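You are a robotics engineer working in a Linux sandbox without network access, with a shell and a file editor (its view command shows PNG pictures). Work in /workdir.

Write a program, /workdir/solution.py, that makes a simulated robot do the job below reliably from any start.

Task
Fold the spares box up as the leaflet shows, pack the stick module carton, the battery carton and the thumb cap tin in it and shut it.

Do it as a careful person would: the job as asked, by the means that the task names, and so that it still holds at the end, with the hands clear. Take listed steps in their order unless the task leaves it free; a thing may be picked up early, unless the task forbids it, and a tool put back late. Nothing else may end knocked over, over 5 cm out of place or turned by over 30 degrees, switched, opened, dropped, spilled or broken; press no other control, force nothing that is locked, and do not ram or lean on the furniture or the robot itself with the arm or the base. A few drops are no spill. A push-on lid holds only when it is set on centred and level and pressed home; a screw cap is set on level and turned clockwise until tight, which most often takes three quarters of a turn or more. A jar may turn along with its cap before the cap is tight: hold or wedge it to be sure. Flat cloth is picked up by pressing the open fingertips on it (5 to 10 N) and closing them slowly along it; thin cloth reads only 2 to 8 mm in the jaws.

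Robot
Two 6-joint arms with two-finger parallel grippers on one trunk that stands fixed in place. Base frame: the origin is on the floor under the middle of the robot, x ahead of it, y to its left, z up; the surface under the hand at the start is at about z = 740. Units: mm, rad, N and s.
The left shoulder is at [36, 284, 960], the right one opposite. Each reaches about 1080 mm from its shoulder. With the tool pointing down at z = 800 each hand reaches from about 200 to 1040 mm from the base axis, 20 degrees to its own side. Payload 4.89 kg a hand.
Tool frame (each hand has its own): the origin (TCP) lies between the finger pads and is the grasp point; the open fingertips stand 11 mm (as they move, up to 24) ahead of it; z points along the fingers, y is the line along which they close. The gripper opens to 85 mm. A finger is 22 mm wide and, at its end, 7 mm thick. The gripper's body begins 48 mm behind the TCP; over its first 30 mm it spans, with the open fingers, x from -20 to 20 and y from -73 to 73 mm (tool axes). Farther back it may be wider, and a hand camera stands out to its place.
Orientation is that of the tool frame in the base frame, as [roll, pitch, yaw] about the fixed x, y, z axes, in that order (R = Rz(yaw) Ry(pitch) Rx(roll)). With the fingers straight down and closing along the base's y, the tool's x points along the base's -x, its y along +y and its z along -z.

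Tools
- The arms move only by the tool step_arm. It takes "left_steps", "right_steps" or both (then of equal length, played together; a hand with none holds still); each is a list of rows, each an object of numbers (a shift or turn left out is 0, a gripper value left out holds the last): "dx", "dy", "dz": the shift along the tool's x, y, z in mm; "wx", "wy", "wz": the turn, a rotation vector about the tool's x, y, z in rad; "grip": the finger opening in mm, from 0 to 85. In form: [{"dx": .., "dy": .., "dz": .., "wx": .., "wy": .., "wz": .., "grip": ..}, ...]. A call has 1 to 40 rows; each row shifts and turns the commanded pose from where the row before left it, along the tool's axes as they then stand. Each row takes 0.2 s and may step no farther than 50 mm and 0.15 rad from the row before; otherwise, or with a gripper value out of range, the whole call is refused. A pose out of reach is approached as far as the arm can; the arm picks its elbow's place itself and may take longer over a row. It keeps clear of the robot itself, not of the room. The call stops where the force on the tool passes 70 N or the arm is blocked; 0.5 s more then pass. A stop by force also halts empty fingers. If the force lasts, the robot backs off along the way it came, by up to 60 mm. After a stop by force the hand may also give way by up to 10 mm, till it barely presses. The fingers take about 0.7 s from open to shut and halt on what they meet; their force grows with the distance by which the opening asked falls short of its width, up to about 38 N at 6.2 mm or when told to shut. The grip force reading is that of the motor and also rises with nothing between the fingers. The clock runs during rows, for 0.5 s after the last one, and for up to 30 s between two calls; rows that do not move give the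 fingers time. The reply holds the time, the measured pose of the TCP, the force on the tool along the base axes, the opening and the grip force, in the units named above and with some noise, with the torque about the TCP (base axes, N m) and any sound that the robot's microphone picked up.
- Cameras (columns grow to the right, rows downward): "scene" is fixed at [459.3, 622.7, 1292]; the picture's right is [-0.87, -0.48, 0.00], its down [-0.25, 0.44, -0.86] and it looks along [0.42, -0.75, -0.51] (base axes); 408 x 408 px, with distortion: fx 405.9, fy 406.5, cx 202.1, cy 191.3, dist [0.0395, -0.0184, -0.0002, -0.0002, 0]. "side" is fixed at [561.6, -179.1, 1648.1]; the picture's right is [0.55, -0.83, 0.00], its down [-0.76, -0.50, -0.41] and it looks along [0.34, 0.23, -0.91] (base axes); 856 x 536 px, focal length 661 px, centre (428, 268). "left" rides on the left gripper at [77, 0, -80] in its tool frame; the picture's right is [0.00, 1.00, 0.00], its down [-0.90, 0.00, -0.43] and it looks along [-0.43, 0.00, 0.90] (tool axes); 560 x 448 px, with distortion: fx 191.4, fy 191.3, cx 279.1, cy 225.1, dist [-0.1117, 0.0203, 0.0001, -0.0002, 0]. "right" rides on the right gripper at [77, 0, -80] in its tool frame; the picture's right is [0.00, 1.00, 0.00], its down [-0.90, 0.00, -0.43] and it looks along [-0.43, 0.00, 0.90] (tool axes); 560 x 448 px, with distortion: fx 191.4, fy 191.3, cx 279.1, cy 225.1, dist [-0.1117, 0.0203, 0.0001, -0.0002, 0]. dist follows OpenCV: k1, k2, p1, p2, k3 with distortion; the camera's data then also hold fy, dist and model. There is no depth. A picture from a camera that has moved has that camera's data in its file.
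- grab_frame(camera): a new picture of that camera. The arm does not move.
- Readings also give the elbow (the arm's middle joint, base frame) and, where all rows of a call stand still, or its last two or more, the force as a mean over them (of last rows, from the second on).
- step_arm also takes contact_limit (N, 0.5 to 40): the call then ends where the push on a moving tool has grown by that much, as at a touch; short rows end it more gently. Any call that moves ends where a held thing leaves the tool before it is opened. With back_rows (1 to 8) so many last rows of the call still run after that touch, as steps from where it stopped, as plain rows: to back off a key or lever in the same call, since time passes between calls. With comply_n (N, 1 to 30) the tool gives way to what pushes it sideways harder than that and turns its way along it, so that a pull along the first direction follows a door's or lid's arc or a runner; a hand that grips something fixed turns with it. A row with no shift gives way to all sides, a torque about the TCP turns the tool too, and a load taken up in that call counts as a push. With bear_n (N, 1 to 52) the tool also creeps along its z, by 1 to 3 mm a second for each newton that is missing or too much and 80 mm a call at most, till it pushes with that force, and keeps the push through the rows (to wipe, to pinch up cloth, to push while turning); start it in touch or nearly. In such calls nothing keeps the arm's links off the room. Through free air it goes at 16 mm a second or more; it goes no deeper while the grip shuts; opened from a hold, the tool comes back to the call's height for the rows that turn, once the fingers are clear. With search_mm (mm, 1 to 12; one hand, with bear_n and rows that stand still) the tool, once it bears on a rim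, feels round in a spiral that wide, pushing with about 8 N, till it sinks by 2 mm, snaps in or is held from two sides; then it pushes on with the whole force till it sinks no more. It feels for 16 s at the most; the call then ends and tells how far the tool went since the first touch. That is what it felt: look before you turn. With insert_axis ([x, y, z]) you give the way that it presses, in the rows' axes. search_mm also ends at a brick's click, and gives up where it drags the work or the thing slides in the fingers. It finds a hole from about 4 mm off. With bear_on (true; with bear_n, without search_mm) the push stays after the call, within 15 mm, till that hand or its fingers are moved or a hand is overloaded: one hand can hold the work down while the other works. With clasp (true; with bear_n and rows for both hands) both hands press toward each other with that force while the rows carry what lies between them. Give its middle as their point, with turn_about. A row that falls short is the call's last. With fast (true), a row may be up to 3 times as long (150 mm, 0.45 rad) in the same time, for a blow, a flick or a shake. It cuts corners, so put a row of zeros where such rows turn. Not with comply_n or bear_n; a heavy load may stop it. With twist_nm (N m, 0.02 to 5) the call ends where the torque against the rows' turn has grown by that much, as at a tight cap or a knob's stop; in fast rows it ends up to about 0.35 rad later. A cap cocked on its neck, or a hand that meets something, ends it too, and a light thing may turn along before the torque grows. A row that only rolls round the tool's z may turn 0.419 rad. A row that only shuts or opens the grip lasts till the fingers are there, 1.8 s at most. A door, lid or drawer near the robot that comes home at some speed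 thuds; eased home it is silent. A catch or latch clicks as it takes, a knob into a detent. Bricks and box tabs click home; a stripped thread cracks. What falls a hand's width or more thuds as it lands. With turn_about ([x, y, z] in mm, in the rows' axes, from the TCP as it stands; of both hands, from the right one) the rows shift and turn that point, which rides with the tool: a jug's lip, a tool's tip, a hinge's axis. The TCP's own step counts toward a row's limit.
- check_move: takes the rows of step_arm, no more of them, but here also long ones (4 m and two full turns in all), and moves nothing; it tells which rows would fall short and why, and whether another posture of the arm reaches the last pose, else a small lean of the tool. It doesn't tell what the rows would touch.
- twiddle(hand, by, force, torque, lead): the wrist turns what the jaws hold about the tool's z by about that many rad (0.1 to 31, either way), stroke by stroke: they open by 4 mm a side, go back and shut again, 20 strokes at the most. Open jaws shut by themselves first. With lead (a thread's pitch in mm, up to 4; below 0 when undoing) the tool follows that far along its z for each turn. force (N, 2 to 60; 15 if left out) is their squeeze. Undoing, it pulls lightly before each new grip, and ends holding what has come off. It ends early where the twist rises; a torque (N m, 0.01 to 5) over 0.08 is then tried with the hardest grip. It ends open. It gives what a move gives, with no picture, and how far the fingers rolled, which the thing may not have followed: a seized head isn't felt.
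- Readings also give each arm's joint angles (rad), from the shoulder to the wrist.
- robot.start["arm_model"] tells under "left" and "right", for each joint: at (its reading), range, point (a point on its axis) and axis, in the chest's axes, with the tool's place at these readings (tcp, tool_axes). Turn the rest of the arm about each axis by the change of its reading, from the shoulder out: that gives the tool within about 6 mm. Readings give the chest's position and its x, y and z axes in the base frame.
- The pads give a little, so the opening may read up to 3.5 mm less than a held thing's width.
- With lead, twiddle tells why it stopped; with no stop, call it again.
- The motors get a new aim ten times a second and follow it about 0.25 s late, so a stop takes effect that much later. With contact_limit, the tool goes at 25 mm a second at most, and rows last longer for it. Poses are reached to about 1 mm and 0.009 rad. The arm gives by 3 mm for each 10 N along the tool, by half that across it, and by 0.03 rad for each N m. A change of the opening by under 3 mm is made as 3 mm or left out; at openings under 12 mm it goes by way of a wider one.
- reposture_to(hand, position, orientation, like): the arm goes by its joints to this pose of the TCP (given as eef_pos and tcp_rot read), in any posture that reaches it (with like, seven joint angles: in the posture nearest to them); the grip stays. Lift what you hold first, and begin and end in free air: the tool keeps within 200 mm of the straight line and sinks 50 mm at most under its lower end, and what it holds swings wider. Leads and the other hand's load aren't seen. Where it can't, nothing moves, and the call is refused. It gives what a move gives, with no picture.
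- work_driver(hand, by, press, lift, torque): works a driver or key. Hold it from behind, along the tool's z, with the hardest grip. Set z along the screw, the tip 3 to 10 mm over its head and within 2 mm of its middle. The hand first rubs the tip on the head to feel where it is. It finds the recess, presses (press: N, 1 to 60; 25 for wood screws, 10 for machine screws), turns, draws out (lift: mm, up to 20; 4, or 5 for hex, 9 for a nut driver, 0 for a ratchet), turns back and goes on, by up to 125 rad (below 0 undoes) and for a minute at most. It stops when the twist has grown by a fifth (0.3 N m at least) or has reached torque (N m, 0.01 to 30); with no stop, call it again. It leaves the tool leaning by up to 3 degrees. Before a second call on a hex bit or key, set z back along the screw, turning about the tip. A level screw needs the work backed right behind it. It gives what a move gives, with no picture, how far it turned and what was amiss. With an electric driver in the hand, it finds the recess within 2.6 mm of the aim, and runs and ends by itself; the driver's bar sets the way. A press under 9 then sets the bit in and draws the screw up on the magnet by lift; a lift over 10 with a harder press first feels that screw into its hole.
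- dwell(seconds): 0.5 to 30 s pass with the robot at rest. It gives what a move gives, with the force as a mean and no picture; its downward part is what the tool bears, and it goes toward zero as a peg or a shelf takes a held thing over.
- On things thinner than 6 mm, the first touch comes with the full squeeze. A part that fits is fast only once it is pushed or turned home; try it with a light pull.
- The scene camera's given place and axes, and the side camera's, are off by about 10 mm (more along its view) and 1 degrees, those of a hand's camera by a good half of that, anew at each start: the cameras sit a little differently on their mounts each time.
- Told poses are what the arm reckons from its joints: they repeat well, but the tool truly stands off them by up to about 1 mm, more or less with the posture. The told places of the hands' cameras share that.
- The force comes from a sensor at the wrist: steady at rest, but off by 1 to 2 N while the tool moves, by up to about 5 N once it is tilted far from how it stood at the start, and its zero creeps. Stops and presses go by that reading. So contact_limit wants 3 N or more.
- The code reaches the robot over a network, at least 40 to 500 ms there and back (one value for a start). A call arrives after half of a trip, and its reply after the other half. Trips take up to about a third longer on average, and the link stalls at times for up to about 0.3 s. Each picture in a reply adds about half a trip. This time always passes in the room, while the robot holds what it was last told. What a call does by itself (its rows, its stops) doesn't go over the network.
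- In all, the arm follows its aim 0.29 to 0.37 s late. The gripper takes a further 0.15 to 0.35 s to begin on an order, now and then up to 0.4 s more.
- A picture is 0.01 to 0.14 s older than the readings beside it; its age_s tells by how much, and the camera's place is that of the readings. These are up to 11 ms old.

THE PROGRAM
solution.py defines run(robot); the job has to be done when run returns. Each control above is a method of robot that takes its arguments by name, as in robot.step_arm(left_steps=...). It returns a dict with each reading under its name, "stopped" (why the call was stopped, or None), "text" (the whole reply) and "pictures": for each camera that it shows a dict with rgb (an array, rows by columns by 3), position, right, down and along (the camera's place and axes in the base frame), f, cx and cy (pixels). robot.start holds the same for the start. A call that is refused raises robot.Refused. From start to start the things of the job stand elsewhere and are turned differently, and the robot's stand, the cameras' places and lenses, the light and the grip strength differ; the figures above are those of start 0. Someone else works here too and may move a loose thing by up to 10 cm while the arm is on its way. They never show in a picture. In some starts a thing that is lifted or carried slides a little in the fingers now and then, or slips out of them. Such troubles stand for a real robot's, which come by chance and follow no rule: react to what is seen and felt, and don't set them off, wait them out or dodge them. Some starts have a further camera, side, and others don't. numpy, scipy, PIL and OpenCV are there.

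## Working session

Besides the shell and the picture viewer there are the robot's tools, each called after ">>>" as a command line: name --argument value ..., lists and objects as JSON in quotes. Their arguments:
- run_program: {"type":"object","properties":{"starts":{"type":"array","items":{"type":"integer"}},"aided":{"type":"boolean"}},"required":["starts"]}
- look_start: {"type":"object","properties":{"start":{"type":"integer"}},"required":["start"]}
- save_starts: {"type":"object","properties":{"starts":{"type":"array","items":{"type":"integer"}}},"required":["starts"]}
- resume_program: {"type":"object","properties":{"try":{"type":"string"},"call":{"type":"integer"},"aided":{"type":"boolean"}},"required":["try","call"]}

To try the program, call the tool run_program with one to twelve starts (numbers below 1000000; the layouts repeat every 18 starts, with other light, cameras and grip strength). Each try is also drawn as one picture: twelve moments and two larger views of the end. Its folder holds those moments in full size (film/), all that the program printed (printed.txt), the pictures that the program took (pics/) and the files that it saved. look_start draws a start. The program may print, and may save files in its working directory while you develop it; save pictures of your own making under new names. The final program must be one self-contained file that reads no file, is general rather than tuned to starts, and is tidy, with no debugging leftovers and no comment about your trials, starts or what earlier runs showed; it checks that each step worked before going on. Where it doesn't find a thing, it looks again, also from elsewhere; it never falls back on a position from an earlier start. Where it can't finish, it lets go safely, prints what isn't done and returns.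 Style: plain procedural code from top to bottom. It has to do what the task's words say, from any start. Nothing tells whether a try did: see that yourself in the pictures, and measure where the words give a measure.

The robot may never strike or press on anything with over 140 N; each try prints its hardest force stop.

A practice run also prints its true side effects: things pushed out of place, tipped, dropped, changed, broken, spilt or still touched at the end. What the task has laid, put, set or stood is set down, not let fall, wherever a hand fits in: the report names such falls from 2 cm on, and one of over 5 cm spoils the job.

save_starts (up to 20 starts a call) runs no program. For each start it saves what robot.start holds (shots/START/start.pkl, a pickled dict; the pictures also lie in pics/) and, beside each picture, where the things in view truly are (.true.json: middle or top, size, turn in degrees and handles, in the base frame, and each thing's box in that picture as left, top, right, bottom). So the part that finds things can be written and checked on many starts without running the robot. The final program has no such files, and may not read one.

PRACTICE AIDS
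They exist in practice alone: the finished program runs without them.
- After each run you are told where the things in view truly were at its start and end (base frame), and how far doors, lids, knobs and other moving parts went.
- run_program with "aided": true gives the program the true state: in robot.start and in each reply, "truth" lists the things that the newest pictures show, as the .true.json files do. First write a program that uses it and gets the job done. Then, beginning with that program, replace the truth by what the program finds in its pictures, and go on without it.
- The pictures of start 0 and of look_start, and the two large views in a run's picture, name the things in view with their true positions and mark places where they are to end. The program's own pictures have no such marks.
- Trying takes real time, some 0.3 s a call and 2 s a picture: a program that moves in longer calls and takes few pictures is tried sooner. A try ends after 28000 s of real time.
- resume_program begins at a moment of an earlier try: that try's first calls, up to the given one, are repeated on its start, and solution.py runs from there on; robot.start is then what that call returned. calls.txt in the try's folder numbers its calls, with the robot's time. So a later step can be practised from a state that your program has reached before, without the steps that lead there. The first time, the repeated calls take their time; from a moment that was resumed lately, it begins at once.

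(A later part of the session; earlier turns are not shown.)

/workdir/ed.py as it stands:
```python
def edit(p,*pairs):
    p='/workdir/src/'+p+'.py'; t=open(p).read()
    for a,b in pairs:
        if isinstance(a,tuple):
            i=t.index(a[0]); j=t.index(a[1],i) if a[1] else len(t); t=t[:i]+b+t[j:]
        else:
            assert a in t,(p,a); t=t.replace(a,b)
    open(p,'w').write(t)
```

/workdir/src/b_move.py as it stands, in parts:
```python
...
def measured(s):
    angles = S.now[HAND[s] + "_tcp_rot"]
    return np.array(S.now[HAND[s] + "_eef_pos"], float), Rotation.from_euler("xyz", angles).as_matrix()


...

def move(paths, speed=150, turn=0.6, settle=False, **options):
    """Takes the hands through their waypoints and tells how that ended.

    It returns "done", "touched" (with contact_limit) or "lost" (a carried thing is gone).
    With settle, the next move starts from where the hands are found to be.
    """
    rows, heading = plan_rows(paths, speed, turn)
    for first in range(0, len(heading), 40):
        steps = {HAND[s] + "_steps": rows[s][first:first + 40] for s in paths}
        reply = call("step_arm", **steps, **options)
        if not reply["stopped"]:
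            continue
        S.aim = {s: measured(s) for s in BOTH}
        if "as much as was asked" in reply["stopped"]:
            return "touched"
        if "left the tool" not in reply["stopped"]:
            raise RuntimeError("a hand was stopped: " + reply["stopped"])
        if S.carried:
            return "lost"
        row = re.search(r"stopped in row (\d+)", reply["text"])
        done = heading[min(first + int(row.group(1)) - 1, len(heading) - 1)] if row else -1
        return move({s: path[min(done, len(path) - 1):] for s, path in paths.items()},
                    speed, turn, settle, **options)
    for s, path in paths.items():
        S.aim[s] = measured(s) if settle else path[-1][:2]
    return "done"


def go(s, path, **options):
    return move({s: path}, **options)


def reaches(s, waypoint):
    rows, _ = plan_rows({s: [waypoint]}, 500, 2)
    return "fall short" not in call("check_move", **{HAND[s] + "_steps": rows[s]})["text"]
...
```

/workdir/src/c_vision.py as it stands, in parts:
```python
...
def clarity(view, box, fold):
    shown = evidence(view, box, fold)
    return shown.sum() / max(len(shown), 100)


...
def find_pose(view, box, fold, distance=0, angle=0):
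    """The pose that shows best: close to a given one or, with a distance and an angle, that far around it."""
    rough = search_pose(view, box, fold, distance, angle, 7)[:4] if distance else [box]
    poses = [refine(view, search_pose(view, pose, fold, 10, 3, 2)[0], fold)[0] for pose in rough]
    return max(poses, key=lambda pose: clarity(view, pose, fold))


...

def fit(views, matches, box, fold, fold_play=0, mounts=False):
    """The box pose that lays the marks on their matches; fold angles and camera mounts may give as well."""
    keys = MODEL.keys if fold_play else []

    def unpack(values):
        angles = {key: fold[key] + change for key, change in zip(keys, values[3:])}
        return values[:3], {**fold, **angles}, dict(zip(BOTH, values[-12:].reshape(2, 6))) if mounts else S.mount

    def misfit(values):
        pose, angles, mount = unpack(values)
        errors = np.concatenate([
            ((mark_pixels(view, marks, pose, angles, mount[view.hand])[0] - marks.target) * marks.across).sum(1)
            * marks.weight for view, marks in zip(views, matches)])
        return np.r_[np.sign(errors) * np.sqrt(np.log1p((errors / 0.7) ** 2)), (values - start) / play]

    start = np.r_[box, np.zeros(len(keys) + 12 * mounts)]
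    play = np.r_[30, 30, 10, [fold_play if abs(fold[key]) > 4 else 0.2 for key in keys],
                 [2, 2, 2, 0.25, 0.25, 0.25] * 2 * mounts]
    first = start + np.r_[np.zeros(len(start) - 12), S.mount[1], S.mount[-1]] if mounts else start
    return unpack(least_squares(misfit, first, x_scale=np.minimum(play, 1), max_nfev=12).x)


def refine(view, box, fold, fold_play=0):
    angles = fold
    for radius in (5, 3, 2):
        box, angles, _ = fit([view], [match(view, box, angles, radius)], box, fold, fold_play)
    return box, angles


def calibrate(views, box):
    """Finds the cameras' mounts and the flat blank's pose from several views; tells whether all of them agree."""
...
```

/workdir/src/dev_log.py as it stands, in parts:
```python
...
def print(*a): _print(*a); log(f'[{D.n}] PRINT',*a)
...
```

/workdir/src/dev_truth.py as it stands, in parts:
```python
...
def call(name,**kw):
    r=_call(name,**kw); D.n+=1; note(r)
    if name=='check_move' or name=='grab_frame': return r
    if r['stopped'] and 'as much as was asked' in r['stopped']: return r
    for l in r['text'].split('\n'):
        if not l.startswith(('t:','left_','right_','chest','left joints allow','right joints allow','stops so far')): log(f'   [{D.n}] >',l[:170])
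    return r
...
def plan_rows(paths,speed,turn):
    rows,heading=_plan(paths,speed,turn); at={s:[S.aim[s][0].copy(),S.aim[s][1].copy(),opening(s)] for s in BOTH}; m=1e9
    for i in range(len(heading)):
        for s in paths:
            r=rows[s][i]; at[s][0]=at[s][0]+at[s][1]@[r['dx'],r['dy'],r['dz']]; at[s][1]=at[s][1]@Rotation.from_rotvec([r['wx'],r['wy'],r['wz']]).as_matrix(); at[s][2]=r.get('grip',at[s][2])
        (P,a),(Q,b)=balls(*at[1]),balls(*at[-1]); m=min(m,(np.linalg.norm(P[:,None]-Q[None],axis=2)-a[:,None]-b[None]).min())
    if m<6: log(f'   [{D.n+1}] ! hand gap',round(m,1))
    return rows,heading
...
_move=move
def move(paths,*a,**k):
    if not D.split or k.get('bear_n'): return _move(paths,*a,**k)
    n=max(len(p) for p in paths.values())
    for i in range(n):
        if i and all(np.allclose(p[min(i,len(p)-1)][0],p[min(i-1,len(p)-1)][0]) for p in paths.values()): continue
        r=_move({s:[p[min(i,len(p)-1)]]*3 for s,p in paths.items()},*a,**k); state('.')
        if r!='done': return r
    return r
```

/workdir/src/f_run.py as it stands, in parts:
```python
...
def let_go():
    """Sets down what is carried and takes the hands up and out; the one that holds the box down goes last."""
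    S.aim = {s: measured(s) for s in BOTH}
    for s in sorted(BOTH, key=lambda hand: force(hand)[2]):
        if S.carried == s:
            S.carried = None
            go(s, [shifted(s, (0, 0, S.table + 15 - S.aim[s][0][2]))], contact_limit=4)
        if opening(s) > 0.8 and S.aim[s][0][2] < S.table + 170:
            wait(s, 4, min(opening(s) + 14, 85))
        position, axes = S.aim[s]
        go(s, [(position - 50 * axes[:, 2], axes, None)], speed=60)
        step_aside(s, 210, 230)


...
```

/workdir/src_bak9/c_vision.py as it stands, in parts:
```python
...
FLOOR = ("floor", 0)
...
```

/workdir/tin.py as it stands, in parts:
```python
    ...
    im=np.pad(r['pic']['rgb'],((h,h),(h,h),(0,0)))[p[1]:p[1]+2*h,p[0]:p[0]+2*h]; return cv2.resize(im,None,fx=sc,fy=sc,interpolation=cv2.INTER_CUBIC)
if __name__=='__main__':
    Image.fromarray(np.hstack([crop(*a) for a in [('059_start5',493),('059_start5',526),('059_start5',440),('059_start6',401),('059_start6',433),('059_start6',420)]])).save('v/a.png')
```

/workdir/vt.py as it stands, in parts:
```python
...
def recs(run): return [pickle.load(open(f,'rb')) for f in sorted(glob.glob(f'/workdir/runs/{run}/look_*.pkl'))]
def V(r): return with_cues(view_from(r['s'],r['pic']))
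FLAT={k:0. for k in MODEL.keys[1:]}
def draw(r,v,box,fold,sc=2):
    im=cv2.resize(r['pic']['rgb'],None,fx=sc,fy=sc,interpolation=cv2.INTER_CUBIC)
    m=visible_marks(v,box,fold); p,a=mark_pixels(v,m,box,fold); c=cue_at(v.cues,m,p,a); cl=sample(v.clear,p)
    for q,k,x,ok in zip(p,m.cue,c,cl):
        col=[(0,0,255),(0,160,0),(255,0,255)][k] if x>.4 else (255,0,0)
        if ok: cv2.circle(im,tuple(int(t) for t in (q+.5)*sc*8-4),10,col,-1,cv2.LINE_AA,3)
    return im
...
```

```bash
cd /workdir && cat > t.py <<'EOF'
exec(open('/workdir/ed.py').read())
edit('b_move',
(('def move(','def go('),'''def move(paths, speed=150, turn=0.6, settle=False, **options):
    """Takes the hands through their waypoints and tells how that ended.

    It returns "done", "touched" (with contact_limit) or "lost" (a carried thing is gone).
    With settle, the next move starts from where the hands are found to be.
    A waypoint on the way that is out of reach is left out.
    """
    rows, heading = plan_rows(paths, speed, turn)
    for first in range(0, len(heading), 40):
        steps = {HAND[s] + "_steps": rows[s][first:first + 40] for s in paths}
        reply = call("step_arm", **steps, **options)
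        stopped = reply["stopped"] or ""
        last_row = re.search(r"(?:stopped in|as far as the arm can:) row (\\d+)", reply["text"])
        if not stopped and not last_row:
            continue
        S.aim = {s: measured(s) for s in BOTH}
        if "as much as was asked" in stopped:
            return "touched"
        if stopped and "left the tool" not in stopped:
            raise RuntimeError("a hand was stopped: " + stopped)
        if stopped and S.carried:
            return "lost"
        row = min(first + (int(last_row.group(1)) if last_row else 40), len(heading)) - 1
        onward = heading[row] + (not stopped)
        if onward > heading[-1]:
            raise RuntimeError("a hand cannot reach its place")
        return move({s: path[min(onward, len(path) - 1):] for s, path in paths.items()},
                    speed, turn, settle, **options)
    for s, path in paths.items():
        S.aim[s] = measured(s) if settle else path[-1][:2]
    return "done"


'''))
edit('f_run',
('''        go(s, [(position - 50 * axes[:, 2], axes, None)], speed=60)
''','''        axes = rot("y", np.degrees(np.arcsin(min(axes[0, 2], 0)))) @ axes  # a wrist leaning away is short of reach
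        go(s, [(position - 50 * axes[:, 2], axes, None)], speed=60)
'''))
EOF
python3 t.py; ./mkd dev_x; grep -h -o "> .*" runs/0[2-7]*/log.txt | sed -E 's/[0-9.]+/N/g' | cut -c1-130 | sort | uniq -c | sort -rn | head -24; cat vt.py | head -40; ls runs/076_start301/look_00[0-3]*
```

```text
    108 > stopped in row N (left hand): the held thing left the tool; the commanded pose is now the measured one
     72 > stopped in row N (right hand): the held thing left the tool; the commanded pose is now the measured one
     52 > heard: click, click
      9 > left hand out of reach, approached as far as the arm can: row N (row N: the arm would meet the other arm; short by N mm and N ra
      7 > left hand out of reach, approached as far as the arm can: row N (row N: joint N at its end (N is at the shoulder); short by N mm
      6 > right hand out of reach, approached as far as the arm can: row N (row N: the arm would meet the other arm; short by N mm and N r
      5 > right hand out of reach, approached as far as the arm can: row N (row N: joint N at its end (N is at the shoulder); short by N m
      4 > the left forearm leant on something, up to N N
      1 > the right wrist leant on something, up to N N
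      1 > stopped in row N (right hand): the force on the tool passed its limit at N N (the readings are from after the stop); the command
      1 > stopped in row N (left hand): the force on the tool passed its limit at N N (the readings are from after the stop) (hand on the 
      1 > heard: thud
import pickle,glob,time,sys
from PIL import Image
for f in ('a_head','b_move','c_vision','c_items'): exec(open(f'/workdir/src/{f}.py').read())
np.set_printoptions(suppress=True,precision=1,linewidth=200)
S.table=740.
def recs(run): return [pickle.load(open(f,'rb')) for f in sorted(glob.glob(f'/workdir/runs/{run}/look_*.pkl'))]
def V(r): return with_cues(view_from(r['s'],r['pic']))
FLAT={k:0. for k in MODEL.keys[1:]}
def draw(r,v,box,fold,sc=2):
    im=cv2.resize(r['pic']['rgb'],None,fx=sc,fy=sc,interpolation=cv2.INTER_CUBIC)
    m=visible_marks(v,box,fold); p,a=mark_pixels(v,m,box,fold); c=cue_at(v.cues,m,p,a); cl=sample(v.clear,p)
    for q,k,x,ok in zip(p,m.cue,c,cl):
        col=[(0,0,255),(0,160,0),(255,0,255)][k] if x>.4 else (255,0,0)
        if ok: cv2.circle(im,tuple(int(t) for t in (q+.5)*sc*8-4),10,col,-1,cv2.LINE_AA,3)
    return im
def calib(run,verbose=True):
    R=[r for r in recs(run) if r['tag']=='m'][:8]; R=R[2:8] if R[1]['s']==-1 else R[:6]
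    S.mount={s:np.zeros(6) for s in BOTH}; S.fold=dict(FLAT); vs=[V(r) for r in R]; t=time.time()
    bs=[find_pose(v,r['box']+(3,-3,1),FLAT) for v,r in zip(vs,R)]
    b=calibrate(vs,bs)
    if verbose: print(run,'err',b-R[0]['box'],S.mount,[ '%.2f'%clarity(v,b,FLAT) for v in vs],round(time.time()-t,1))
    return R,vs,b
runs/076_start301/look_0002.pkl
runs/076_start301/look_0003.pkl
runs/076_start301/look_0006.pkl
runs/076_start301/look_0008.pkl
runs/076_start301/look_0010.pkl
runs/076_start301/look_0013.pkl
runs/076_start301/look_0015.pkl
runs/076_start301/look_0017.pkl
runs/076_start301/look_0027.pkl
runs/076_start301/look_0032.pkl
runs/076_start301/look_0038.pkl
runs/076_start301/look_0039.pkl
```

```bash
cd /workdir && sed -i 's/MODEL.keys\[1:\]}/MODEL.keys}/' vt.py && for d in runs/0{59,60,63,68,69,70,76}_*; do grep "calib" $d/log.txt | tail -1 | sed -E "s/.*table=/$(basename $d) /; s/box=\[[^]]*\]//; s/, /,/g; s/ +/ /g" | cut -c5-175; done 2>/dev/null | awk '!seen[$1]++' | head -50
```

```text
start1 739.6 err=[-0.3 0.2 -0.2] c=[0.25,0.25,0.26,0.32,0.32,0.33] m=[[2.8,2.4,-7.2,0.6,0.2,-0.4],[-3.3,-4.7,4.9,-0.4,0.5,0.2]]
start4 740.1 err=[-1. 0.2 -0.3] c=[0.32,0.32,0.33,0.34,0.33,0.36] m=[[1.4,-4.4,2.1,-0.0,-0.1,0.1],[-6.9,-6.9,4.9,-0.1,0.2,0.2]]
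start5 740.1 err=[0.1 0.6 0.3] c=[0.3,0.32,0.33,0.32,0.34,0.33] m=[[2.0,3.6,6.8,0.1,0.1,-0.2],[2.5,-6.2,0.9,0.1,0.4,-0.2]]
start6 739.3 err=[ 0.2 0.6 -0.9] c=[0.31,0.3,0.27,0.25,0.25,0.26] m=[[1.2,2.6,15.3,0.5,-0.1,-0.1],[1.7,2.0,-1.5,0.2,-0.4,0.4]]
start7 740.6 err=[-0.1 0.3 0.3] c=[0.31,0.3,0.32,0.25,0.27,0.29] m=[[-2.4,3.6,1.5,0.2,-0.1,-0.5],[-0.5,-2.7,-6.0,0.4,0.4,-1.2]]
start8 741.0 err=[-0.1 -0. 0.3] c=[0.25,0.24,0.26,0.29,0.3,0.31] m=[[-2.4,3.0,-18.3,0.6,0.3,-0.3],[-1.7,0.4,2.2,-0.1,-0.3,-0.8]]
start10 740.2 err=[-0.5 -0.6 0.7] c=[0.32,0.32,0.33,0.29,0.29,0.31] m=[[-0.7,-1.5,-3.7,0.2,0.1,-0.5],[-1.3,7.0,12.6,0.3,0.2,-0.7]]
start11 740.3 err=[-0.7 -0.1 0. ] c=[0.29,0.3,0.31,0.31,0.31,0.32] m=[[4.2,0.3,5.3,0.2,-0.0,-0.1],[-1.1,-2.2,4.2,-0.2,-0.0,0.1]]
start12 740.4 err=[-0.2 0.2 -0.4] c=[0.29,0.29,0.31,0.34,0.34,0.36] m=[[0.2,6.2,-2.2,0.1,-0.1,0.4],[-2.5,-0.2,-7.5,0.2,0.2,0.1]]
start13 740.2 err=[ 0.5 0.2 -0.8] c=[0.3,0.29,0.29,0.29,0.32,0.32] m=[[-2.6,1.7,-10.7,-0.2,-0.0,1.0],[-0.2,4.5,4.8,0.4,-0.5,1.1]]
start9 739.9 err=[ 0. 0.6 -0.7] c=[0.35,0.34,0.35,0.33,0.32,0.34] m=[[1.7,4.2,1.6,0.1,-0.3,0.9],[-4.2,3.5,8.4,0.0,-0.5,-0.1]]
start20 740.1 err=[-0.2 -0. 0.3] c=[0.35,0.35,0.34,0.32,0.34,0.33] m=[[1.3,-0.9,2.7,-0.0,0.4,-0.1],[1.2,4.8,-3.1,0.3,0.2,-0.4]]
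start21 739.6 err=[-0.5 0.4 -0.1] c=[0.33,0.32,0.33,0.29,0.31,0.32] m=[[-4.0,-6.5,6.6,0.1,-0.1,0.3],[-0.5,3.6,-0.5,0.2,0.1,-0.4]]
start32 740.9 err=[ 0.7 0.1 -0.3] c=[0.35,0.36,0.36,0.36,0.37,0.38] m=[[1.4,7.2,-0.7,0.1,0.2,0.3],[3.4,-4.2,3.7,0.0,0.2,-0.1]]
start33 739.3 err=[-0. 0.1 -0.6] c=[0.34,0.32,0.34,0.31,0.33,0.34] m=[[-0.2,3.2,-1.5,0.1,-0.7,0.5],[-2.9,-3.3,-2.8,0.1,-0.2,1.1]]
start34 740.3 err=[-0.6 -0.2 1.1] c=[0.37,0.37,0.39,0.35,0.37,0.36] m=[[-1.4,-1.9,6.0,0.1,0.9,-0.3],[-3.1,-3.4,-10.2,0.3,0.7,-0.6]]
start35 740.1 err=[-0.2 0.6 -0.6] c=[0.33,0.32,0.33,0.32,0.33,0.34] m=[[1.1,5.0,10.3,0.3,-0.5,-0.3],[7.3,1.8,9.9,-0.4,-0.4,0.7]]
start204 739.9 err=[-0.2 0.3 -0. ] c=[0.31,0.31,0.33,0.27,0.31,0.24] m=[[-2.0,-1.2,-3.3,1.2,0.3,-0.8],[4.6,11.8,10.4,-0.3,-0.2,0.0]]
start206 740.8 err=[-0.8 -0.7 0.6] c=[0.31,0.29,0.32,0.3,0.33,0.34] m=[[-2.4,-3.7,10.2,-0.2,0.6,-0.3],[2.2,-6.8,6.8,-0.2,-0.3,-1.2]]
start207 740.6 err=[-0.7 0.5 0.1] c=[0.33,0.33,0.34,0.25,0.26,0.28] m=[[-6.3,-0.4,-0.7,0.6,-0.0,-0.6],[-1.9,4.0,-2.9,0.1,0.0,-0.4]]
start209 741.5 err=[ 1. -0.2 0.4] c=[0.29,0.29,0.31,0.31,0.31,0.33] m=[[1.2,-0.3,-3.1,0.2,-0.1,-0.3],[2.0,3.2,-1.0,-0.3,-0.1,-0.8]]
start210 740.2 err=[-0.9 0.4 -0.5] c=[0.3,0.3,0.32,0.31,0.32,0.33] m=[[3.6,0.5,8.6,0.4,-0.4,0.8],[-2.1,8.0,2.2,0.0,-0.2,0.6]]
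start211 739.8 err=[0.2 0.6 0.5] c=[0.28,0.28,0.29,0.31,0.33,0.31] m=[[3.4,0.6,-0.8,0.5,1.0,-0.5],[2.3,-7.4,0.7,0.2,0.2,-0.3]]
start213 739.8 err=[-0.7 -0. -0.6] c=[0.31,0.29,0.31,0.3,0.31,0.33] m=[[-2.8,1.9,0.2,0.2,-0.7,0.5],[1.5,1.0,-1.9,0.0,-0.3,0.8]]
start214 740.0 err=[ 0.3 0.7 -0.3] c=[0.35,0.36,0.38,0.34,0.37,0.36] m=[[-2.9,1.6,-2.6,-0.1,-0.1,1.0],[0.8,4.0,-13.4,-0.2,-0.4,0.4]]
start216 740.2 err=[-0.5 -0. 0.3] c=[0.27,0.27,0.29,0.29,0.3,0.3] m=[[0.2,3.9,-4.8,0.8,0.4,-0.2],[0.9,0.2,8.1,0.8,0.7,-0.7]]
start217 740.3 err=[-0.4 0.2 0.1] c=[0.33,0.3,0.33,0.31,0.31,0.32] m=[[5.5,-4.0,7.6,0.0,0.2,0.7],[-4.6,5.4,-2.1,0.0,-0.1,-0.7]]
start218 740.3 err=[-0.1 -0.1 0.3] c=[0.36,0.33,0.35,0.34,0.35,0.35] m=[[0.5,-0.7,-11.6,-0.1,0.1,-0.7],[3.1,-5.7,10.7,-0.2,0.4,-0.6]]
start219 739.6 err=[-0.1 -0.4 0.2] c=[0.26,0.26,0.27,0.32,0.32,0.33] m=[[-3.0,-7.0,1.9,0.4,0.2,-0.2],[-0.6,-3.8,-5.7,0.5,0.8,-0.6]]
start220 740.4 err=[-1.1 -0.6 -0.2] c=[0.36,0.34,0.36,0.3,0.31,0.33] m=[[-2.5,3.6,-5.9,-0.3,-0.1,0.6],[-2.6,-1.7,-1.6,-0.0,0.1,0.1]]
start221 741.4 err=[ 0.4 -0.2 -0.2] c=[0.26,0.28,0.28,0.29,0.32,0.3] m=[[1.3,1.0,-5.2,0.2,0.0,0.2],[-1.6,3.3,0.1,0.3,0.2,0.4]]
start205 740.2 err=[ 0.3 -0.3 -0.8] c=[0.32,0.32,0.35,0.29,0.31,0.33] m=[[0.2,-1.1,1.7,0.4,-0.1,0.3],[-3.5,2.8,2.5,0.1,-0.0,0.2]]
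start208 740.4 err=[-0.3 0.7 -0.9] c=[0.28,0.27,0.29,0.25,0.26,0.27] m=[[-2.6,7.5,-3.2,0.2,-0.4,0.9],[-6.1,5.5,-9.3,-0.0,-0.5,1.2]]
start212 740.2 err=[-0.4 -0.6 0.4] c=[0.33,0.34,0.33,0.36,0.36,0.37] m=[[5.6,-5.5,2.7,-0.1,0.1,-0.3],[-5.3,-1.5,-13.3,0.2,0.4,-0.5]]
start215 740.5 err=[ 0.2 -0.6 0.4] c=[0.28,0.32,0.22,0.3,0.3,0.32] m=[[-3.0,-1.2,-0.9,0.1,-0.2,-0.6],[-0.6,-2.6,3.6,0.3,-0.0,0.2]]
start234 740.5 err=[ 0.4 0.6 -0.4] c=[0.36,0.36,0.36,0.31,0.32,0.33] m=[[5.4,-2.1,-0.5,0.7,-0.2,0.1],[-1.5,4.1,7.0,0.2,-0.2,0.6]]
start300 740.7 err=[ 0.1 0.5 -0.7] c=[0.29,0.28,0.28,0.34,0.33,0.34] m=[[6.2,-4.3,-18.6,0.3,-0.3,0.8],[-2.1,1.0,3.2,0.5,0.1,0.6]]
start301 739.7 err=[-1. 0.7 1.5] c=[0.29,0.31,0.31,0.23,0.25,0.23] m=[[0.5,-0.9,15.5,0.0,0.4,-1.7],[1.7,1.8,2.6,0.1,0.6,-1.5]]
start302 741.0 err=[ 0.1 0.5 -1. ] c=[0.34,0.33,0.33,0.31,0.3,0.3] m=[[2.0,-1.3,1.0,0.2,0.2,1.0],[6.5,4.2,-5.8,0.2,-0.6,0.8]]
start303 740.7 err=[0.3 0.1 0.6] c=[0.26,0.25,0.27,0.33,0.34,0.35] m=[[1.9,4.6,-1.4,0.3,-0.2,-0.4],[-2.4,-3.9,0.7,0.0,0.2,-0.1]]
start304 740.2 err=[-0.2 -0.2 0.7] c=[0.33,0.33,0.36,0.31,0.35,0.34] m=[[-2.6,-0.4,-3.7,-0.1,0.3,-1.0],[-4.1,5.6,-9.7,0.6,0.3,-0.4]]
start305 740.1 err=[-0.3 -0.1 0. ] c=[0.35,0.33,0.35,0.3,0.29,0.32] m=[[3.7,2.2,-4.5,0.1,-0.5,0.2],[7.0,0.8,7.0,-0.4,-0.1,-0.2]]
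```

```bash
cd /workdir && cat > t.py <<'EOF'
from vt import *
R=recs('076_start301')[2:8]; S.mount={s:np.zeros(6) for s in BOTH}; S.fold=dict(FLAT); vs=[V(r) for r in R]
tb=R[0]['box']; print(tb,R[0]['prior'][0])
for v in vs:
    b=find_pose(v,R[0]['prior'][0],FLAT,21,3.5); print(b-tb,'%.2f'%clarity(v,b,FLAT))
calibrate(vs,R[0]['prior'][0]); print(S.box-tb,S.mount)
ims=[draw(r,v,S.box,FLAT,2)[60:760,160:960] for r,v in zip(R,vs)]
Image.fromarray(np.vstack([np.hstack(ims[0:2]),np.hstack(ims[3:5])])).save('v/cal301.png')
EOF
python3 t.py
```

```text
[776.8  62.  -28.2] [775.4  60.6 -28.3]
[-4.4 -6.9 -0.1] -0.01
[ 3.8  9.7 -0.2] -0.03
[ 2.4  2.5 -0.2] -0.05
[-1.9 -2.6 -0.2] 0.23
[-2.1  2.5 -0. ] 0.26
[ 2.6 -3.8 -0. ] 0.24
[-1.   0.7  1.5] {1: array([ 0.5, -0.8, 15.2,  0. ,  0.4, -1.7]), -1: array([ 1.7,  1.9,  2.4,  0.1,  0.6, -1.5])}
```

```bash
cd /workdir && nproc && free -g | head -2 && cat > t.py <<'EOF'
import os
os.environ['OMP_NUM_THREADS']='1'; os.environ['OPENBLAS_NUM_THREADS']='1'
from vt import *
import vt, multiprocessing as mp
cv2.setNumThreads(1)
src=open('/workdir/src/c_vision.py').read()
runs=sorted({os.path.basename(d) for p in ('059','060','063','068','069','070','076') for d in glob.glob(f'/workdir/runs/{p}_*') if len(glob.glob(d+'/look_*'))>20})
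PL=(0.25,0.08,0.04,0.02)
def one(run):
    A=recs(run); R=A[2:8]
    if 'box' not in R[0]: return None
    vs=[V(r) for r in R]; S.table=A[9]['table']; later=[r for r in A[8:] if np.abs(r['prior'][0]-r['box']).max()<4][::3][:10]; lv=[V(r) for r in later]; out=[]
    for pl in PL:
        exec(src[src.index('def fit('):src.index('def refine(')].replace('0.25, 0.25, 0.25]',f'0.25, 0.25, {pl}]'),vt.__dict__)
        S.mount={s:np.zeros(6) for s in BOTH}; S.fold=dict(FLAT); calibrate(vs,R[0]['prior'][0]); e0=S.box-R[0]['box']; c=min(clarity(v,S.box,FLAT) for v in vs); E=[]
        for r,v in zip(later,lv):
            f={**FLAT,**r['prior'][1],**r['fold']}
            if f[FLOOR]>3: continue
            E.append(refine(v,r['box'],f,3)[0]-r['box'])
        out.append(np.r_[e0,c,np.sqrt((np.array(E)**2).mean(0))])
    return np.array(out)
if __name__=='__main__':
    with mp.Pool(min(os.cpu_count(),6)) as p: O=p.map(one,runs,1)
    names=[r for r,o in zip(runs,O) if o is not None]; O=np.array([o for o in O if o is not None]); np.set_printoptions(precision=2)
    print(len(O))
    for i,pl in enumerate(PL): print(pl,'rms',np.sqrt((O[:,i]**2).mean(0)),'max',np.abs(O[:,i]).max(0),'minc',O[:,i,3].min().round(2))
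    print(O[names.index('076_start301')])
EOF
time python3 t.py
```

```text
2
               total        used        free      shared  buff/cache   available
Mem:               3           0           3           0           0           3
Still running in the background as job /tmp/bash_jobs.1000/e8d9bd51477d (pid 16485).
```

```bash
cat /tmp/bash_jobs.1000/e8d9bd51477d/stdout /tmp/bash_jobs.1000/e8d9bd51477d/stderr
```

```text
2
               total        used        free      shared  buff/cache   available
Mem:               3           0           3           0           0           3
44
0.25 rms [0.49 0.42 0.55 0.29 1.07 1.64 0.59] max [1.03 0.8  1.5  0.35 1.96 4.06 1.35] minc 0.22
0.08 rms [0.46 0.41 0.26 0.29 0.76 1.02 0.31] max [0.98 0.77 0.8  0.36 1.36 2.19 0.7 ] minc 0.22
0.04 rms [0.45 0.42 0.26 0.29 0.82 1.02 0.32] max [0.96 0.77 0.7  0.36 1.45 2.11 0.57] minc 0.21
0.02 rms [0.45 0.42 0.27 0.29 0.86 1.07 0.34] max [0.96 0.77 0.65 0.36 1.55 2.15 0.63] minc 0.21
[[-1.03  0.69  1.5   0.23  1.96  2.61  1.35]
 [-0.88  0.68  0.14  0.22  0.56  0.45  0.19]
 [-0.9   0.69 -0.14  0.21  0.94  0.89  0.26]
 [-0.91  0.7  -0.22  0.21  1.06  1.03  0.32]]

real	15m49.128s
user	31m5.364s
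sys	0m6.001s
```

```bash
cd /workdir && sed -i 's/\[2, 2, 2, 0.25, 0.25, 0.25\]/[2, 2, 2, 0.25, 0.25, 0.06]/' src/c_vision.py && ./mkd dev_x
grep -n "0.06" src/c_vision.py
```

```text
305:                 [2, 2, 2, 0.25, 0.25, 0.06] * 2 * mounts]
```

>>> run_program --starts '[303,307,311,310]' --aided true

```text
start 303: the program ran to its end; ended at 1280 s after 535 calls; force stops 0; side effects: none; picture: runs/078_start303/film.png
truly, at the start (base frame, mm): spares box middle [757.0, 30.0, 741.0], turned -75.0 degrees; stick module carton middle [772.0, 221.0, 750.0], turned -65.0 degrees; spares box inside top [758.0, 30.0, 743.0], turned -75.0 degrees; battery carton middle [1007.0, 192.0, 749.0], turned -71.0 degrees; thumb cap tin middle [916.0, -128.0, 750.0], turned -71.0 degrees; spares box left front ear middle [646.0, 111.0, 741.0], turned to -0.0 degrees (shut 90.0, open 0.0); spares box right front ear middle [703.0, -97.0, 741.0], turned to -0.0 degrees (shut 90.0, open 0.0); spares box left side middle [728.0, 134.0, 741.0], turned to 0.0 degrees (shut 90.0, open 0.0); spares box left back ear middle [808.0, 156.0, 741.0], turned to 0.0 degrees (shut 90.0, open 0.0); spares box inner wall middle [629.0, -5.0, 741.0], turned to -0.0 degrees (shut 90.0, open 0.0); spares box right side middle [786.0, -74.0, 741.0], turned to 0.0 degrees (shut 90.0, open 0.0); spares box wall top middle [653.0, 1.0, 741.0], turned to -0.0 degrees (shut 90.0, open 0.0); blue lead middle [808.0, 414.0, 742.0]; spares box front wall middle [676.0, 8.0, 741.0], turned to -0.0 degrees (shut 90.0, open 0.0); spares box left lid wing middle [889.0, 168.0, 741.0], turned to 0.0 degrees (shut 90.0, open 0.0); spares box right back ear middle [865.0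, -52.0, 741.0], turned to 0.0 degrees (shut 90.0, open 0.0)
truly, at the end (base frame, mm): spares box middle [711.0, 14.0, 741.0], turned 0.0 degrees; stick module carton middle [660.0, 21.0, 753.0], turned -90.0 degrees; spares box inside top [711.0, 15.0, 743.0], turned 0.0 degrees; battery carton middle [706.0, 22.0, 752.0], turned -90.0 degrees; thumb cap tin middle [758.0, 19.0, 753.0], turned 20.0 degrees; spares box wall top middle [711.0, -45.0, 784.0], turned to 92.3 degrees (shut 90.0, open 0.0); spares box front wall middle [711.0, -48.0, 763.0], turned to 89.3 degrees (shut 90.0, open 0.0); spares box inner wall middle [711.0, -41.0, 763.0], turned to 86.8 degrees (shut 90.0, open 0.0); spares box lid flap middle [711.0, -37.0, 767.0], turned to 86.3 degrees (shut 90.0, open 0.0); spares box left front ear middle [652.0, -45.0, 763.0], turned to 89.5 degrees (shut 90.0, open 0.0); spares box right front ear middle [770.0, -45.0, 763.0], turned to 89.5 degrees (shut 90.0, open 0.0); spares box back wall middle [711.0, 76.0, 763.0], turned to 87.1 degrees (shut 90.0, open 0.0); spares box left back ear middle [649.0, 72.0, 763.0], turned to 89.3 degrees (shut 90.0, open 0.0); spares box right back ear middle [773.0, 72.0, 763.0], turned to 89.4 degrees (shut 90.0, open 0.0); spares box lid middle [711.0, 21.0, 784.0], turned to 93.1 degrees (shut 90.0, open 0.0); spares box left lid wing middle [630.0, 18.0, 769.0], turned to 92.9 degrees (shut 90.0, open 0.0)
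truly, parts that move: spares box left front ear turns from 90 (shut) to 0 (open) degrees: -0 at the start, -27.9 to 153.3 on the way, 89.5 at the end; spares box right front ear turns from 90 (shut) to 0 (open) degrees: -0 at the start, -27.2 to 153.8 on the way, 89.5 at the end; spares box left side turns from 90 (shut) to 0 (open) degrees: 0 at the start, 0 to 146.4 on the way, 89.5 at the end; spares box left back ear turns from 90 (shut) to 0 (open) degrees: 0 at the start, -27.9 to 150 on the way, 89.3 at the end; spares box inner wall turns from 90 (shut) to 0 (open) degrees: -0 at the start, -0 to 113.5 on the way, 86.8 at the end; spares box right side turns from 90 (shut) to 0 (open) degrees: 0 at the start, 0 to 145.9 on the way, 90.3 at the end; spares box wall top turns from 90 (shut) to 0 (open) degrees: -0 at the start, -0 to 94.5 on the way, 92.3 at the end; spares box front wall turns from 90 (shut) to 0 (open) degrees: -0 at the start, -1.8 to 90.7 on the way, 89.3 at the end
Trouble with the step 'fold the back wall': injected slip
Trouble with the step 'fold the lid's wings and flap': injected trouble
The box is folded, packed and shut.

start 307: the program ran to its end; ended at 1237 s after 512 calls; force stops 0; side effects: none; picture: runs/078_start307/film.png
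truly, at the start (base frame, mm): spares box middle [764.0, -20.0, 741.0], turned -92.0 degrees; stick module carton middle [816.0, 216.0, 750.0], turned -77.0 degrees; spares box inside top [765.0, -20.0, 743.0], turned -92.0 degrees; battery carton middle [999.0, 230.0, 749.0], turned -58.0 degrees; thumb cap tin middle [888.0, -188.0, 750.0], turned -87.0 degrees; spares box right front ear middle [675.0, -125.0, 741.0], turned to -0.0 degrees (shut 90.0, open 0.0); spares box right side middle [760.0, -128.0, 741.0], turned to 0.0 degrees (shut 90.0, open 0.0); spares box front wall middle [680.0, -17.0, 741.0], turned to -0.0 degrees (shut 90.0, open 0.0); spares box wall top middle [655.0, -17.0, 741.0], turned to -0.0 degrees (shut 90.0, open 0.0); spares box inner wall middle [631.0, -16.0, 741.0], turned to 0.0 degrees (shut 90.0, open 0.0); spares box right back ear middle [843.0, -130.0, 741.0], turned to 0.0 degrees (shut 90.0, open 0.0); spares box back wall middle [847.0, -22.0, 741.0], turned to -0.0 degrees (shut 90.0, open 0.0); spares box right lid wing middle [924.0, -123.0, 741.0], turned to 0.0 degrees (shut 90.0, open 0.0); blue lead middle [808.0, 414.0, 742.0]; spares box left front ear middle [682.0, 91.0, 741.0], turned to -0.0 degrees (shut 90.0, open 0.0); spares box left side middle [767.0, 88.0, 741.0], turned to 0.0 degrees (shut 90.0, open 0.0)
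truly, at the end (base frame, mm): spares box middle [713.0, 14.0, 741.0], turned 0.0 degrees; stick module carton middle [662.0, 21.0, 753.0], turned -90.0 degrees; spares box inside top [713.0, 16.0, 743.0], turned 0.0 degrees; battery carton middle [709.0, 21.0, 752.0], turned -90.0 degrees; thumb cap tin middle [759.0, 20.0, 753.0], turned 4.0 degrees; spares box wall top middle [713.0, -44.0, 784.0], turned to 92.5 degrees (shut 90.0, open 0.0); spares box front wall middle [713.0, -48.0, 763.0], turned to 89.3 degrees (shut 90.0, open 0.0); spares box inner wall middle [713.0, -41.0, 763.0], turned to 86.6 degrees (shut 90.0, open 0.0); spares box lid flap middle [713.0, -36.0, 767.0], turned to 86.1 degrees (shut 90.0, open 0.0); spares box left front ear middle [653.0, -45.0, 763.0], turned to 89.5 degrees (shut 90.0, open 0.0); spares box right front ear middle [772.0, -44.0, 763.0], turned to 89.5 degrees (shut 90.0, open 0.0); spares box back wall middle [712.0, 77.0, 763.0], turned to 87.1 degrees (shut 90.0, open 0.0); spares box left back ear middle [650.0, 72.0, 763.0], turned to 89.3 degrees (shut 90.0, open 0.0); spares box right back ear middle [774.0, 73.0, 763.0], turned to 89.3 degrees (shut 90.0, open 0.0); spares box lid middle [712.0, 21.0, 784.0], turned to 93.3 degrees (shut 90.0, open 0.0); spares box left lid wing middle [631.0, 18.0, 768.0], turned to 91.6 degrees (shut 90.0, open 0.0)
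truly, parts that move: spares box right front ear turns from 90 (shut) to 0 (open) degrees: -0 at the start, -26.2 to 153.9 on the way, 89.5 at the end; spares box right side turns from 90 (shut) to 0 (open) degrees: 0 at the start, 0 to 145.5 on the way, 90.1 at the end; spares box front wall turns from 90 (shut) to 0 (open) degrees: -0 at the start, -1.8 to 90.7 on the way, 89.3 at the end; spares box wall top turns from 90 (shut) to 0 (open) degrees: -0 at the start, -0 to 95.2 on the way, 92.5 at the end; spares box inner wall turns from 90 (shut) to 0 (open) degrees: 0 at the start, 0 to 114.3 on the way, 86.6 at the end; spares box right back ear turns from 90 (shut) to 0 (open) degrees: 0 at the start, -26.1 to 151.6 on the way, 89.3 at the end; spares box back wall turns from 90 (shut) to 0 (open) degrees: -0 at the start, -0.5 to 90.6 on the way, 87.1 at the end; spares box right lid wing turns from 90 (shut) to 0 (open) degrees: 0 at the start, 0 to 158.8 on the way, 91.3 at the end
Trouble with the step 'fold the back wall': injected slip
Trouble with the step 'fold the lid's wings and flap': injected trouble
The box is folded, packed and shut.

start 311: the program ran to its end; ended at 1294 s after 550 calls; force stops 0; side effects: none; picture: runs/078_start311/film.png
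truly, at the start (base frame, mm): spares box middle [783.0, 36.0, 741.0], turned -120.0 degrees; stick module carton middle [868.0, 209.0, 750.0], turned -69.0 degrees; spares box inside top [785.0, 35.0, 743.0], turned -120.0 degrees; battery carton middle [941.0, 177.0, 749.0], turned -69.0 degrees; thumb cap tin middle [930.0, -170.0, 750.0], turned -90.0 degrees; spares box right back ear middle [802.0, -99.0, 741.0], turned to 0.0 degrees (shut 90.0, open 0.0); spares box right side middle [730.0, -58.0, 741.0], turned to 0.0 degrees (shut 90.0, open 0.0); spares box inner wall middle [668.0, 101.0, 741.0], turned to 0.0 degrees (shut 90.0, open 0.0); spares box right front ear middle [656.0, -16.0, 741.0], turned to -0.0 degrees (shut 90.0, open 0.0); spares box right lid wing middle [877.0, -131.0, 741.0], turned to 0.0 degrees (shut 90.0, open 0.0); spares box left front ear middle [763.0, 172.0, 741.0], turned to -0.0 degrees (shut 90.0, open 0.0); spares box wall top middle [689.0, 89.0, 741.0], turned to -0.0 degrees (shut 90.0, open 0.0); spares box front wall middle [711.0, 77.0, 741.0], turned to -0.0 degrees (shut 90.0, open 0.0); spares box back wall middle [856.0, -6.0, 741.0], turned to -0.0 degrees (shut 90.0, open 0.0); blue lead middle [808.0, 414.0, 742.0]; polishing cloth middle [883.0, -466.0, 762.0], its own corners [[820.0, -409.0, 746.0], [797.0, -496.0, 743.0], [939.0, -435.0, 745.0], [926.0, -403.0, 748.0]], 26% lying open
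truly, at the end (base frame, mm): spares box middle [711.0, 12.0, 741.0], turned 0.0 degrees; stick module carton middle [661.0, 19.0, 753.0], turned -91.0 degrees; spares box inside top [711.0, 13.0, 743.0], turned 0.0 degrees; battery carton middle [709.0, 21.0, 752.0], turned -90.0 degrees; thumb cap tin middle [758.0, 17.0, 753.0], turned -1.0 degrees; spares box wall top middle [711.0, -47.0, 784.0], turned to 93.5 degrees (shut 90.0, open 0.0); spares box front wall middle [711.0, -50.0, 763.0], turned to 89.3 degrees (shut 90.0, open 0.0); spares box inner wall middle [711.0, -43.0, 763.0], turned to 85.6 degrees (shut 90.0, open 0.0); spares box lid flap middle [711.0, -39.0, 767.0], turned to 86.3 degrees (shut 90.0, open 0.0); spares box right front ear middle [770.0, -47.0, 763.0], turned to 89.6 degrees (shut 90.0, open 0.0); spares box left front ear middle [651.0, -47.0, 763.0], turned to 89.5 degrees (shut 90.0, open 0.0); spares box back wall middle [712.0, 74.0, 763.0], turned to 87.0 degrees (shut 90.0, open 0.0); spares box left back ear middle [649.0, 70.0, 763.0], turned to 89.3 degrees (shut 90.0, open 0.0); spares box right back ear middle [774.0, 70.0, 763.0], turned to 89.4 degrees (shut 90.0, open 0.0); spares box lid middle [711.0, 19.0, 784.0], turned to 93.1 degrees (shut 90.0, open 0.0); spares box right lid wing middle [793.0, 16.0, 769.0], turned to 90.8 degrees (shut 90.0, open 0.0)
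truly, parts that move: spares box right back ear turns from 90 (shut) to 0 (open) degrees: 0 at the start, -25.9 to 152.7 on the way, 89.4 at the end; spares box right side turns from 90 (shut) to 0 (open) degrees: 0 at the start, -0.1 to 145.4 on the way, 90.5 at the end; spares box inner wall turns from 90 (shut) to 0 (open) degrees: 0 at the start, 0 to 110.1 on the way, 85.6 at the end; spares box right front ear turns from 90 (shut) to 0 (open) degrees: -0 at the start, -26 to 153.7 on the way, 89.6 at the end; spares box right lid wing turns from 90 (shut) to 0 (open) degrees: 0 at the start, 0 to 159.1 on the way, 90.8 at the end; spares box left front ear turns from 90 (shut) to 0 (open) degrees: -0 at the start, -26.7 to 153.5 on the way, 89.5 at the end; spares box wall top turns from 90 (shut) to 0 (open) degrees: -0 at the start, -0 to 97.8 on the way, 93.5 at the end; spares box front wall turns from 90 (shut) to 0 (open) degrees: -0 at the start, -1.8 to 91.5 on the way, 89.3 at the end
Trouble with the step 'fold the back wall': injected slip
Trouble with the step 'fold the lid's wings and flap': injected trouble
The box is folded, packed and shut.

start 310: the program ran to its end; ended at 1219 s after 517 calls; force stops 0; side effects: none; picture: runs/078_start310/film.png
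truly, at the start (base frame, mm): spares box middle [757.0, 9.0, 741.0], turned -80.0 degrees; stick module carton middle [860.0, 244.0, 750.0], turned -80.0 degrees; spares box inside top [759.0, 10.0, 743.0], turned -80.0 degrees; battery carton middle [962.0, 196.0, 749.0], turned -101.0 degrees; thumb cap tin middle [841.0, -174.0, 750.0], turned -78.0 degrees; spares box right front ear middle [692.0, -112.0, 741.0], turned to -0.0 degrees (shut 90.0, open 0.0); spares box inner wall middle [627.0, -14.0, 741.0], turned to -0.0 degrees (shut 90.0, open 0.0); spares box wall top middle [651.0, -10.0, 741.0], turned to -0.0 degrees (shut 90.0, open 0.0); spares box front wall middle [675.0, -5.0, 741.0], turned to -0.0 degrees (shut 90.0, open 0.0); spares box right side middle [776.0, -97.0, 741.0], turned to 0.0 degrees (shut 90.0, open 0.0); spares box left front ear middle [654.0, 100.0, 741.0], turned to -0.0 degrees (shut 90.0, open 0.0); blue lead middle [808.0, 414.0, 742.0]; spares box left side middle [738.0, 116.0, 741.0], turned to 0.0 degrees (shut 90.0, open 0.0); spares box right back ear middle [858.0, -82.0, 741.0], turned to 0.0 degrees (shut 90.0, open 0.0); spares box back wall middle [839.0, 24.0, 741.0], turned to -0.0 degrees (shut 90.0, open 0.0); spares box left back ear middle [819.0, 130.0, 741.0], turned to 0.0 degrees (shut 90.0, open 0.0)
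truly, at the end (base frame, mm): spares box middle [712.0, 17.0, 741.0], turned -1.0 degrees; stick module carton middle [661.0, 25.0, 753.0], turned -91.0 degrees; spares box inside top [712.0, 18.0, 743.0], turned -1.0 degrees; battery carton middle [708.0, 24.0, 752.0], turned -91.0 degrees; thumb cap tin middle [758.0, 21.0, 753.0], turned 14.0 degrees; spares box wall top middle [711.0, -42.0, 784.0], turned to 92.0 degrees (shut 90.0, open 0.0); spares box front wall middle [711.0, -45.0, 763.0], turned to 89.3 degrees (shut 90.0, open 0.0); spares box inner wall middle [711.0, -38.0, 763.0], turned to 87.0 degrees (shut 90.0, open 0.0); spares box lid flap middle [711.0, -34.0, 766.0], turned to 86.0 degrees (shut 90.0, open 0.0); spares box left front ear middle [652.0, -41.0, 763.0], turned to 89.5 degrees (shut 90.0, open 0.0); spares box right front ear middle [770.0, -42.0, 763.0], turned to 89.5 degrees (shut 90.0, open 0.0); spares box back wall middle [712.0, 79.0, 763.0], turned to 87.1 degrees (shut 90.0, open 0.0); spares box left back ear middle [650.0, 76.0, 763.0], turned to 89.3 degrees (shut 90.0, open 0.0); spares box right back ear middle [774.0, 75.0, 763.0], turned to 89.4 degrees (shut 90.0, open 0.0); spares box lid middle [712.0, 24.0, 784.0], turned to 93.4 degrees (shut 90.0, open 0.0); spares box left lid wing middle [630.0, 22.0, 768.0], turned to 90.7 degrees (shut 90.0, open 0.0)
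truly, parts that move: spares box right front ear turns from 90 (shut) to 0 (open) degrees: -0 at the start, -27.9 to 157.2 on the way, 89.5 at the end; spares box inner wall turns from 90 (shut) to 0 (open) degrees: -0 at the start, -0 to 113.5 on the way, 87 at the end; spares box wall top turns from 90 (shut) to 0 (open) degrees: -0 at the start, -0 to 94.6 on the way, 92 at the end; spares box front wall turns from 90 (shut) to 0 (open) degrees: -0 at the start, -1.8 to 90.7 on the way, 89.3 at the end; spares box right side turns from 90 (shut) to 0 (open) degrees: 0 at the start, 0 to 146.6 on the way, 90.4 at the end; spares box left front ear turns from 90 (shut) to 0 (open) degrees: -0 at the start, -27.9 to 154.7 on the way, 89.5 at the end; spares box left side turns from 90 (shut) to 0 (open) degrees: 0 at the start, -0.1 to 146.5 on the way, 89.5 at the end; spares box right back ear turns from 90 (shut) to 0 (open) degrees: 0 at the start, -27.9 to 151.2 on the way, 89.4 at the end
Trouble with the step 'fold the back wall': injected slip
Trouble with the step 'fold the lid's wings and flap': injected rock
Trouble with the step 'set the box on its floor': injected slip
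The box is folded, packed and shut.
```

```bash
cd /workdir && ./R 078 130 12; grep -c "out of reach" runs/078_*/log.txt
```

```text
--- 078_start303
PRINT plan 303 {'up': [92], 'flap': 1}
[273] PRINT Trouble with the step 'fold the back wall': injected slip
[285] descend stop None from F[ 1. -1.  1.] t=718 /38 Ls=90 Rs=92 Rfe=90 Lbe=88 Rbe=88 wt=93 bw=38 |l [87,149,229] F[0,0,0] w0.0 |
[348] PRINT Trouble with the step 'fold the lid's wings and flap': injected trouble
[360] descend stop None from F[ 1. -1.  1.] t=902 /38 Ls=89 Rs=91 Rfe=90 Lbe=88 Rbe=88 wt=93 bw=38 Lw=94 Rw=92 tk=40 |l [91,148,23
[535] PRINT The box is folded, packed and shut.
[531] == shut the lid True t=1268
--- 078_start307
PRINT plan 307 {'up': [92], 'flap': 1}
[248] PRINT Trouble with the step 'fold the back wall': injected slip
[260] descend stop None from F[1. 1. 1.] t=666 /37 Ls=90 Rs=91 Rfe=90 Lbe=88 Rbe=87 wt=93 bw=37 |l [87,151,229] F[1,1,-1] w0.0 |r 
[341] PRINT Trouble with the step 'fold the lid's wings and flap': injected trouble
[353] descend stop None from F[1. 1. 1.] t=892 /45 Rs=90 Lfe=90 Rfe=90 Lbe=87 Rbe=87 wt=93 bw=45 Lw=93 Rw=92 tk=41 |l [90,152,230]
[512] PRINT The box is folded, packed and shut.
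[508] == shut the lid True t=1225
--- 078_start310
PRINT plan 310 {'up': [68], 'down': [15], 'rock': 1}
[247] PRINT Trouble with the step 'fold the back wall': injected slip
[269] descend stop None from F[-1.  0. -0.] t=651 /20 Ls=90 Rs=91 Lfe=90 Lbe=88 Rbe=88 wt=93 bw=22 |l [40,175,144] F[0,0,0] w0.0 |
[293] PRINT Trouble with the step 'fold the lid's wings and flap': injected rock
[301] see1 ok=False c=-0.13 2.4s  bw=0 lid=0 Lw=1 Rw=0 tilt=46.5/0 !bw 0/43
[301] see-1 ok=False c=-0.11 2.5s  bw=0 lid=0 Lw=1 Rw=0 tilt=46.5/0 !bw 0/43
[415] PRINT Trouble with the step 'set the box on its floor': injected slip
[517] PRINT The box is folded, packed and shut.
[513] == shut the lid True t=1208
--- 078_start311
PRINT plan 311 {'up': [92], 'flap': 1}
[269] PRINT Trouble with the step 'fold the back wall': injected slip
[281] descend stop None from F[ 0. -0.  1.] t=704 /37 Ls=90 Rs=92 Rfe=90 Lbe=86 Rbe=89 wt=94 bw=38 |l [88,150,227] F[-1,0,0] w0.0 
[362] PRINT Trouble with the step 'fold the lid's wings and flap': injected trouble
[374] descend stop None from F[ 0. -1.  1.] t=926 /46 Rs=91 Lfe=90 Rfe=90 Lbe=86 Rbe=88 wt=94 bw=46 Lw=93 Rw=92 tk=40 |l [88,150,2
[550] PRINT The box is folded, packed and shut.
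[546] == shut the lid True t=1282
runs/078_start303/log.txt:0
runs/078_start307/log.txt:0
runs/078_start310/log.txt:0
runs/078_start311/log.txt:0
```

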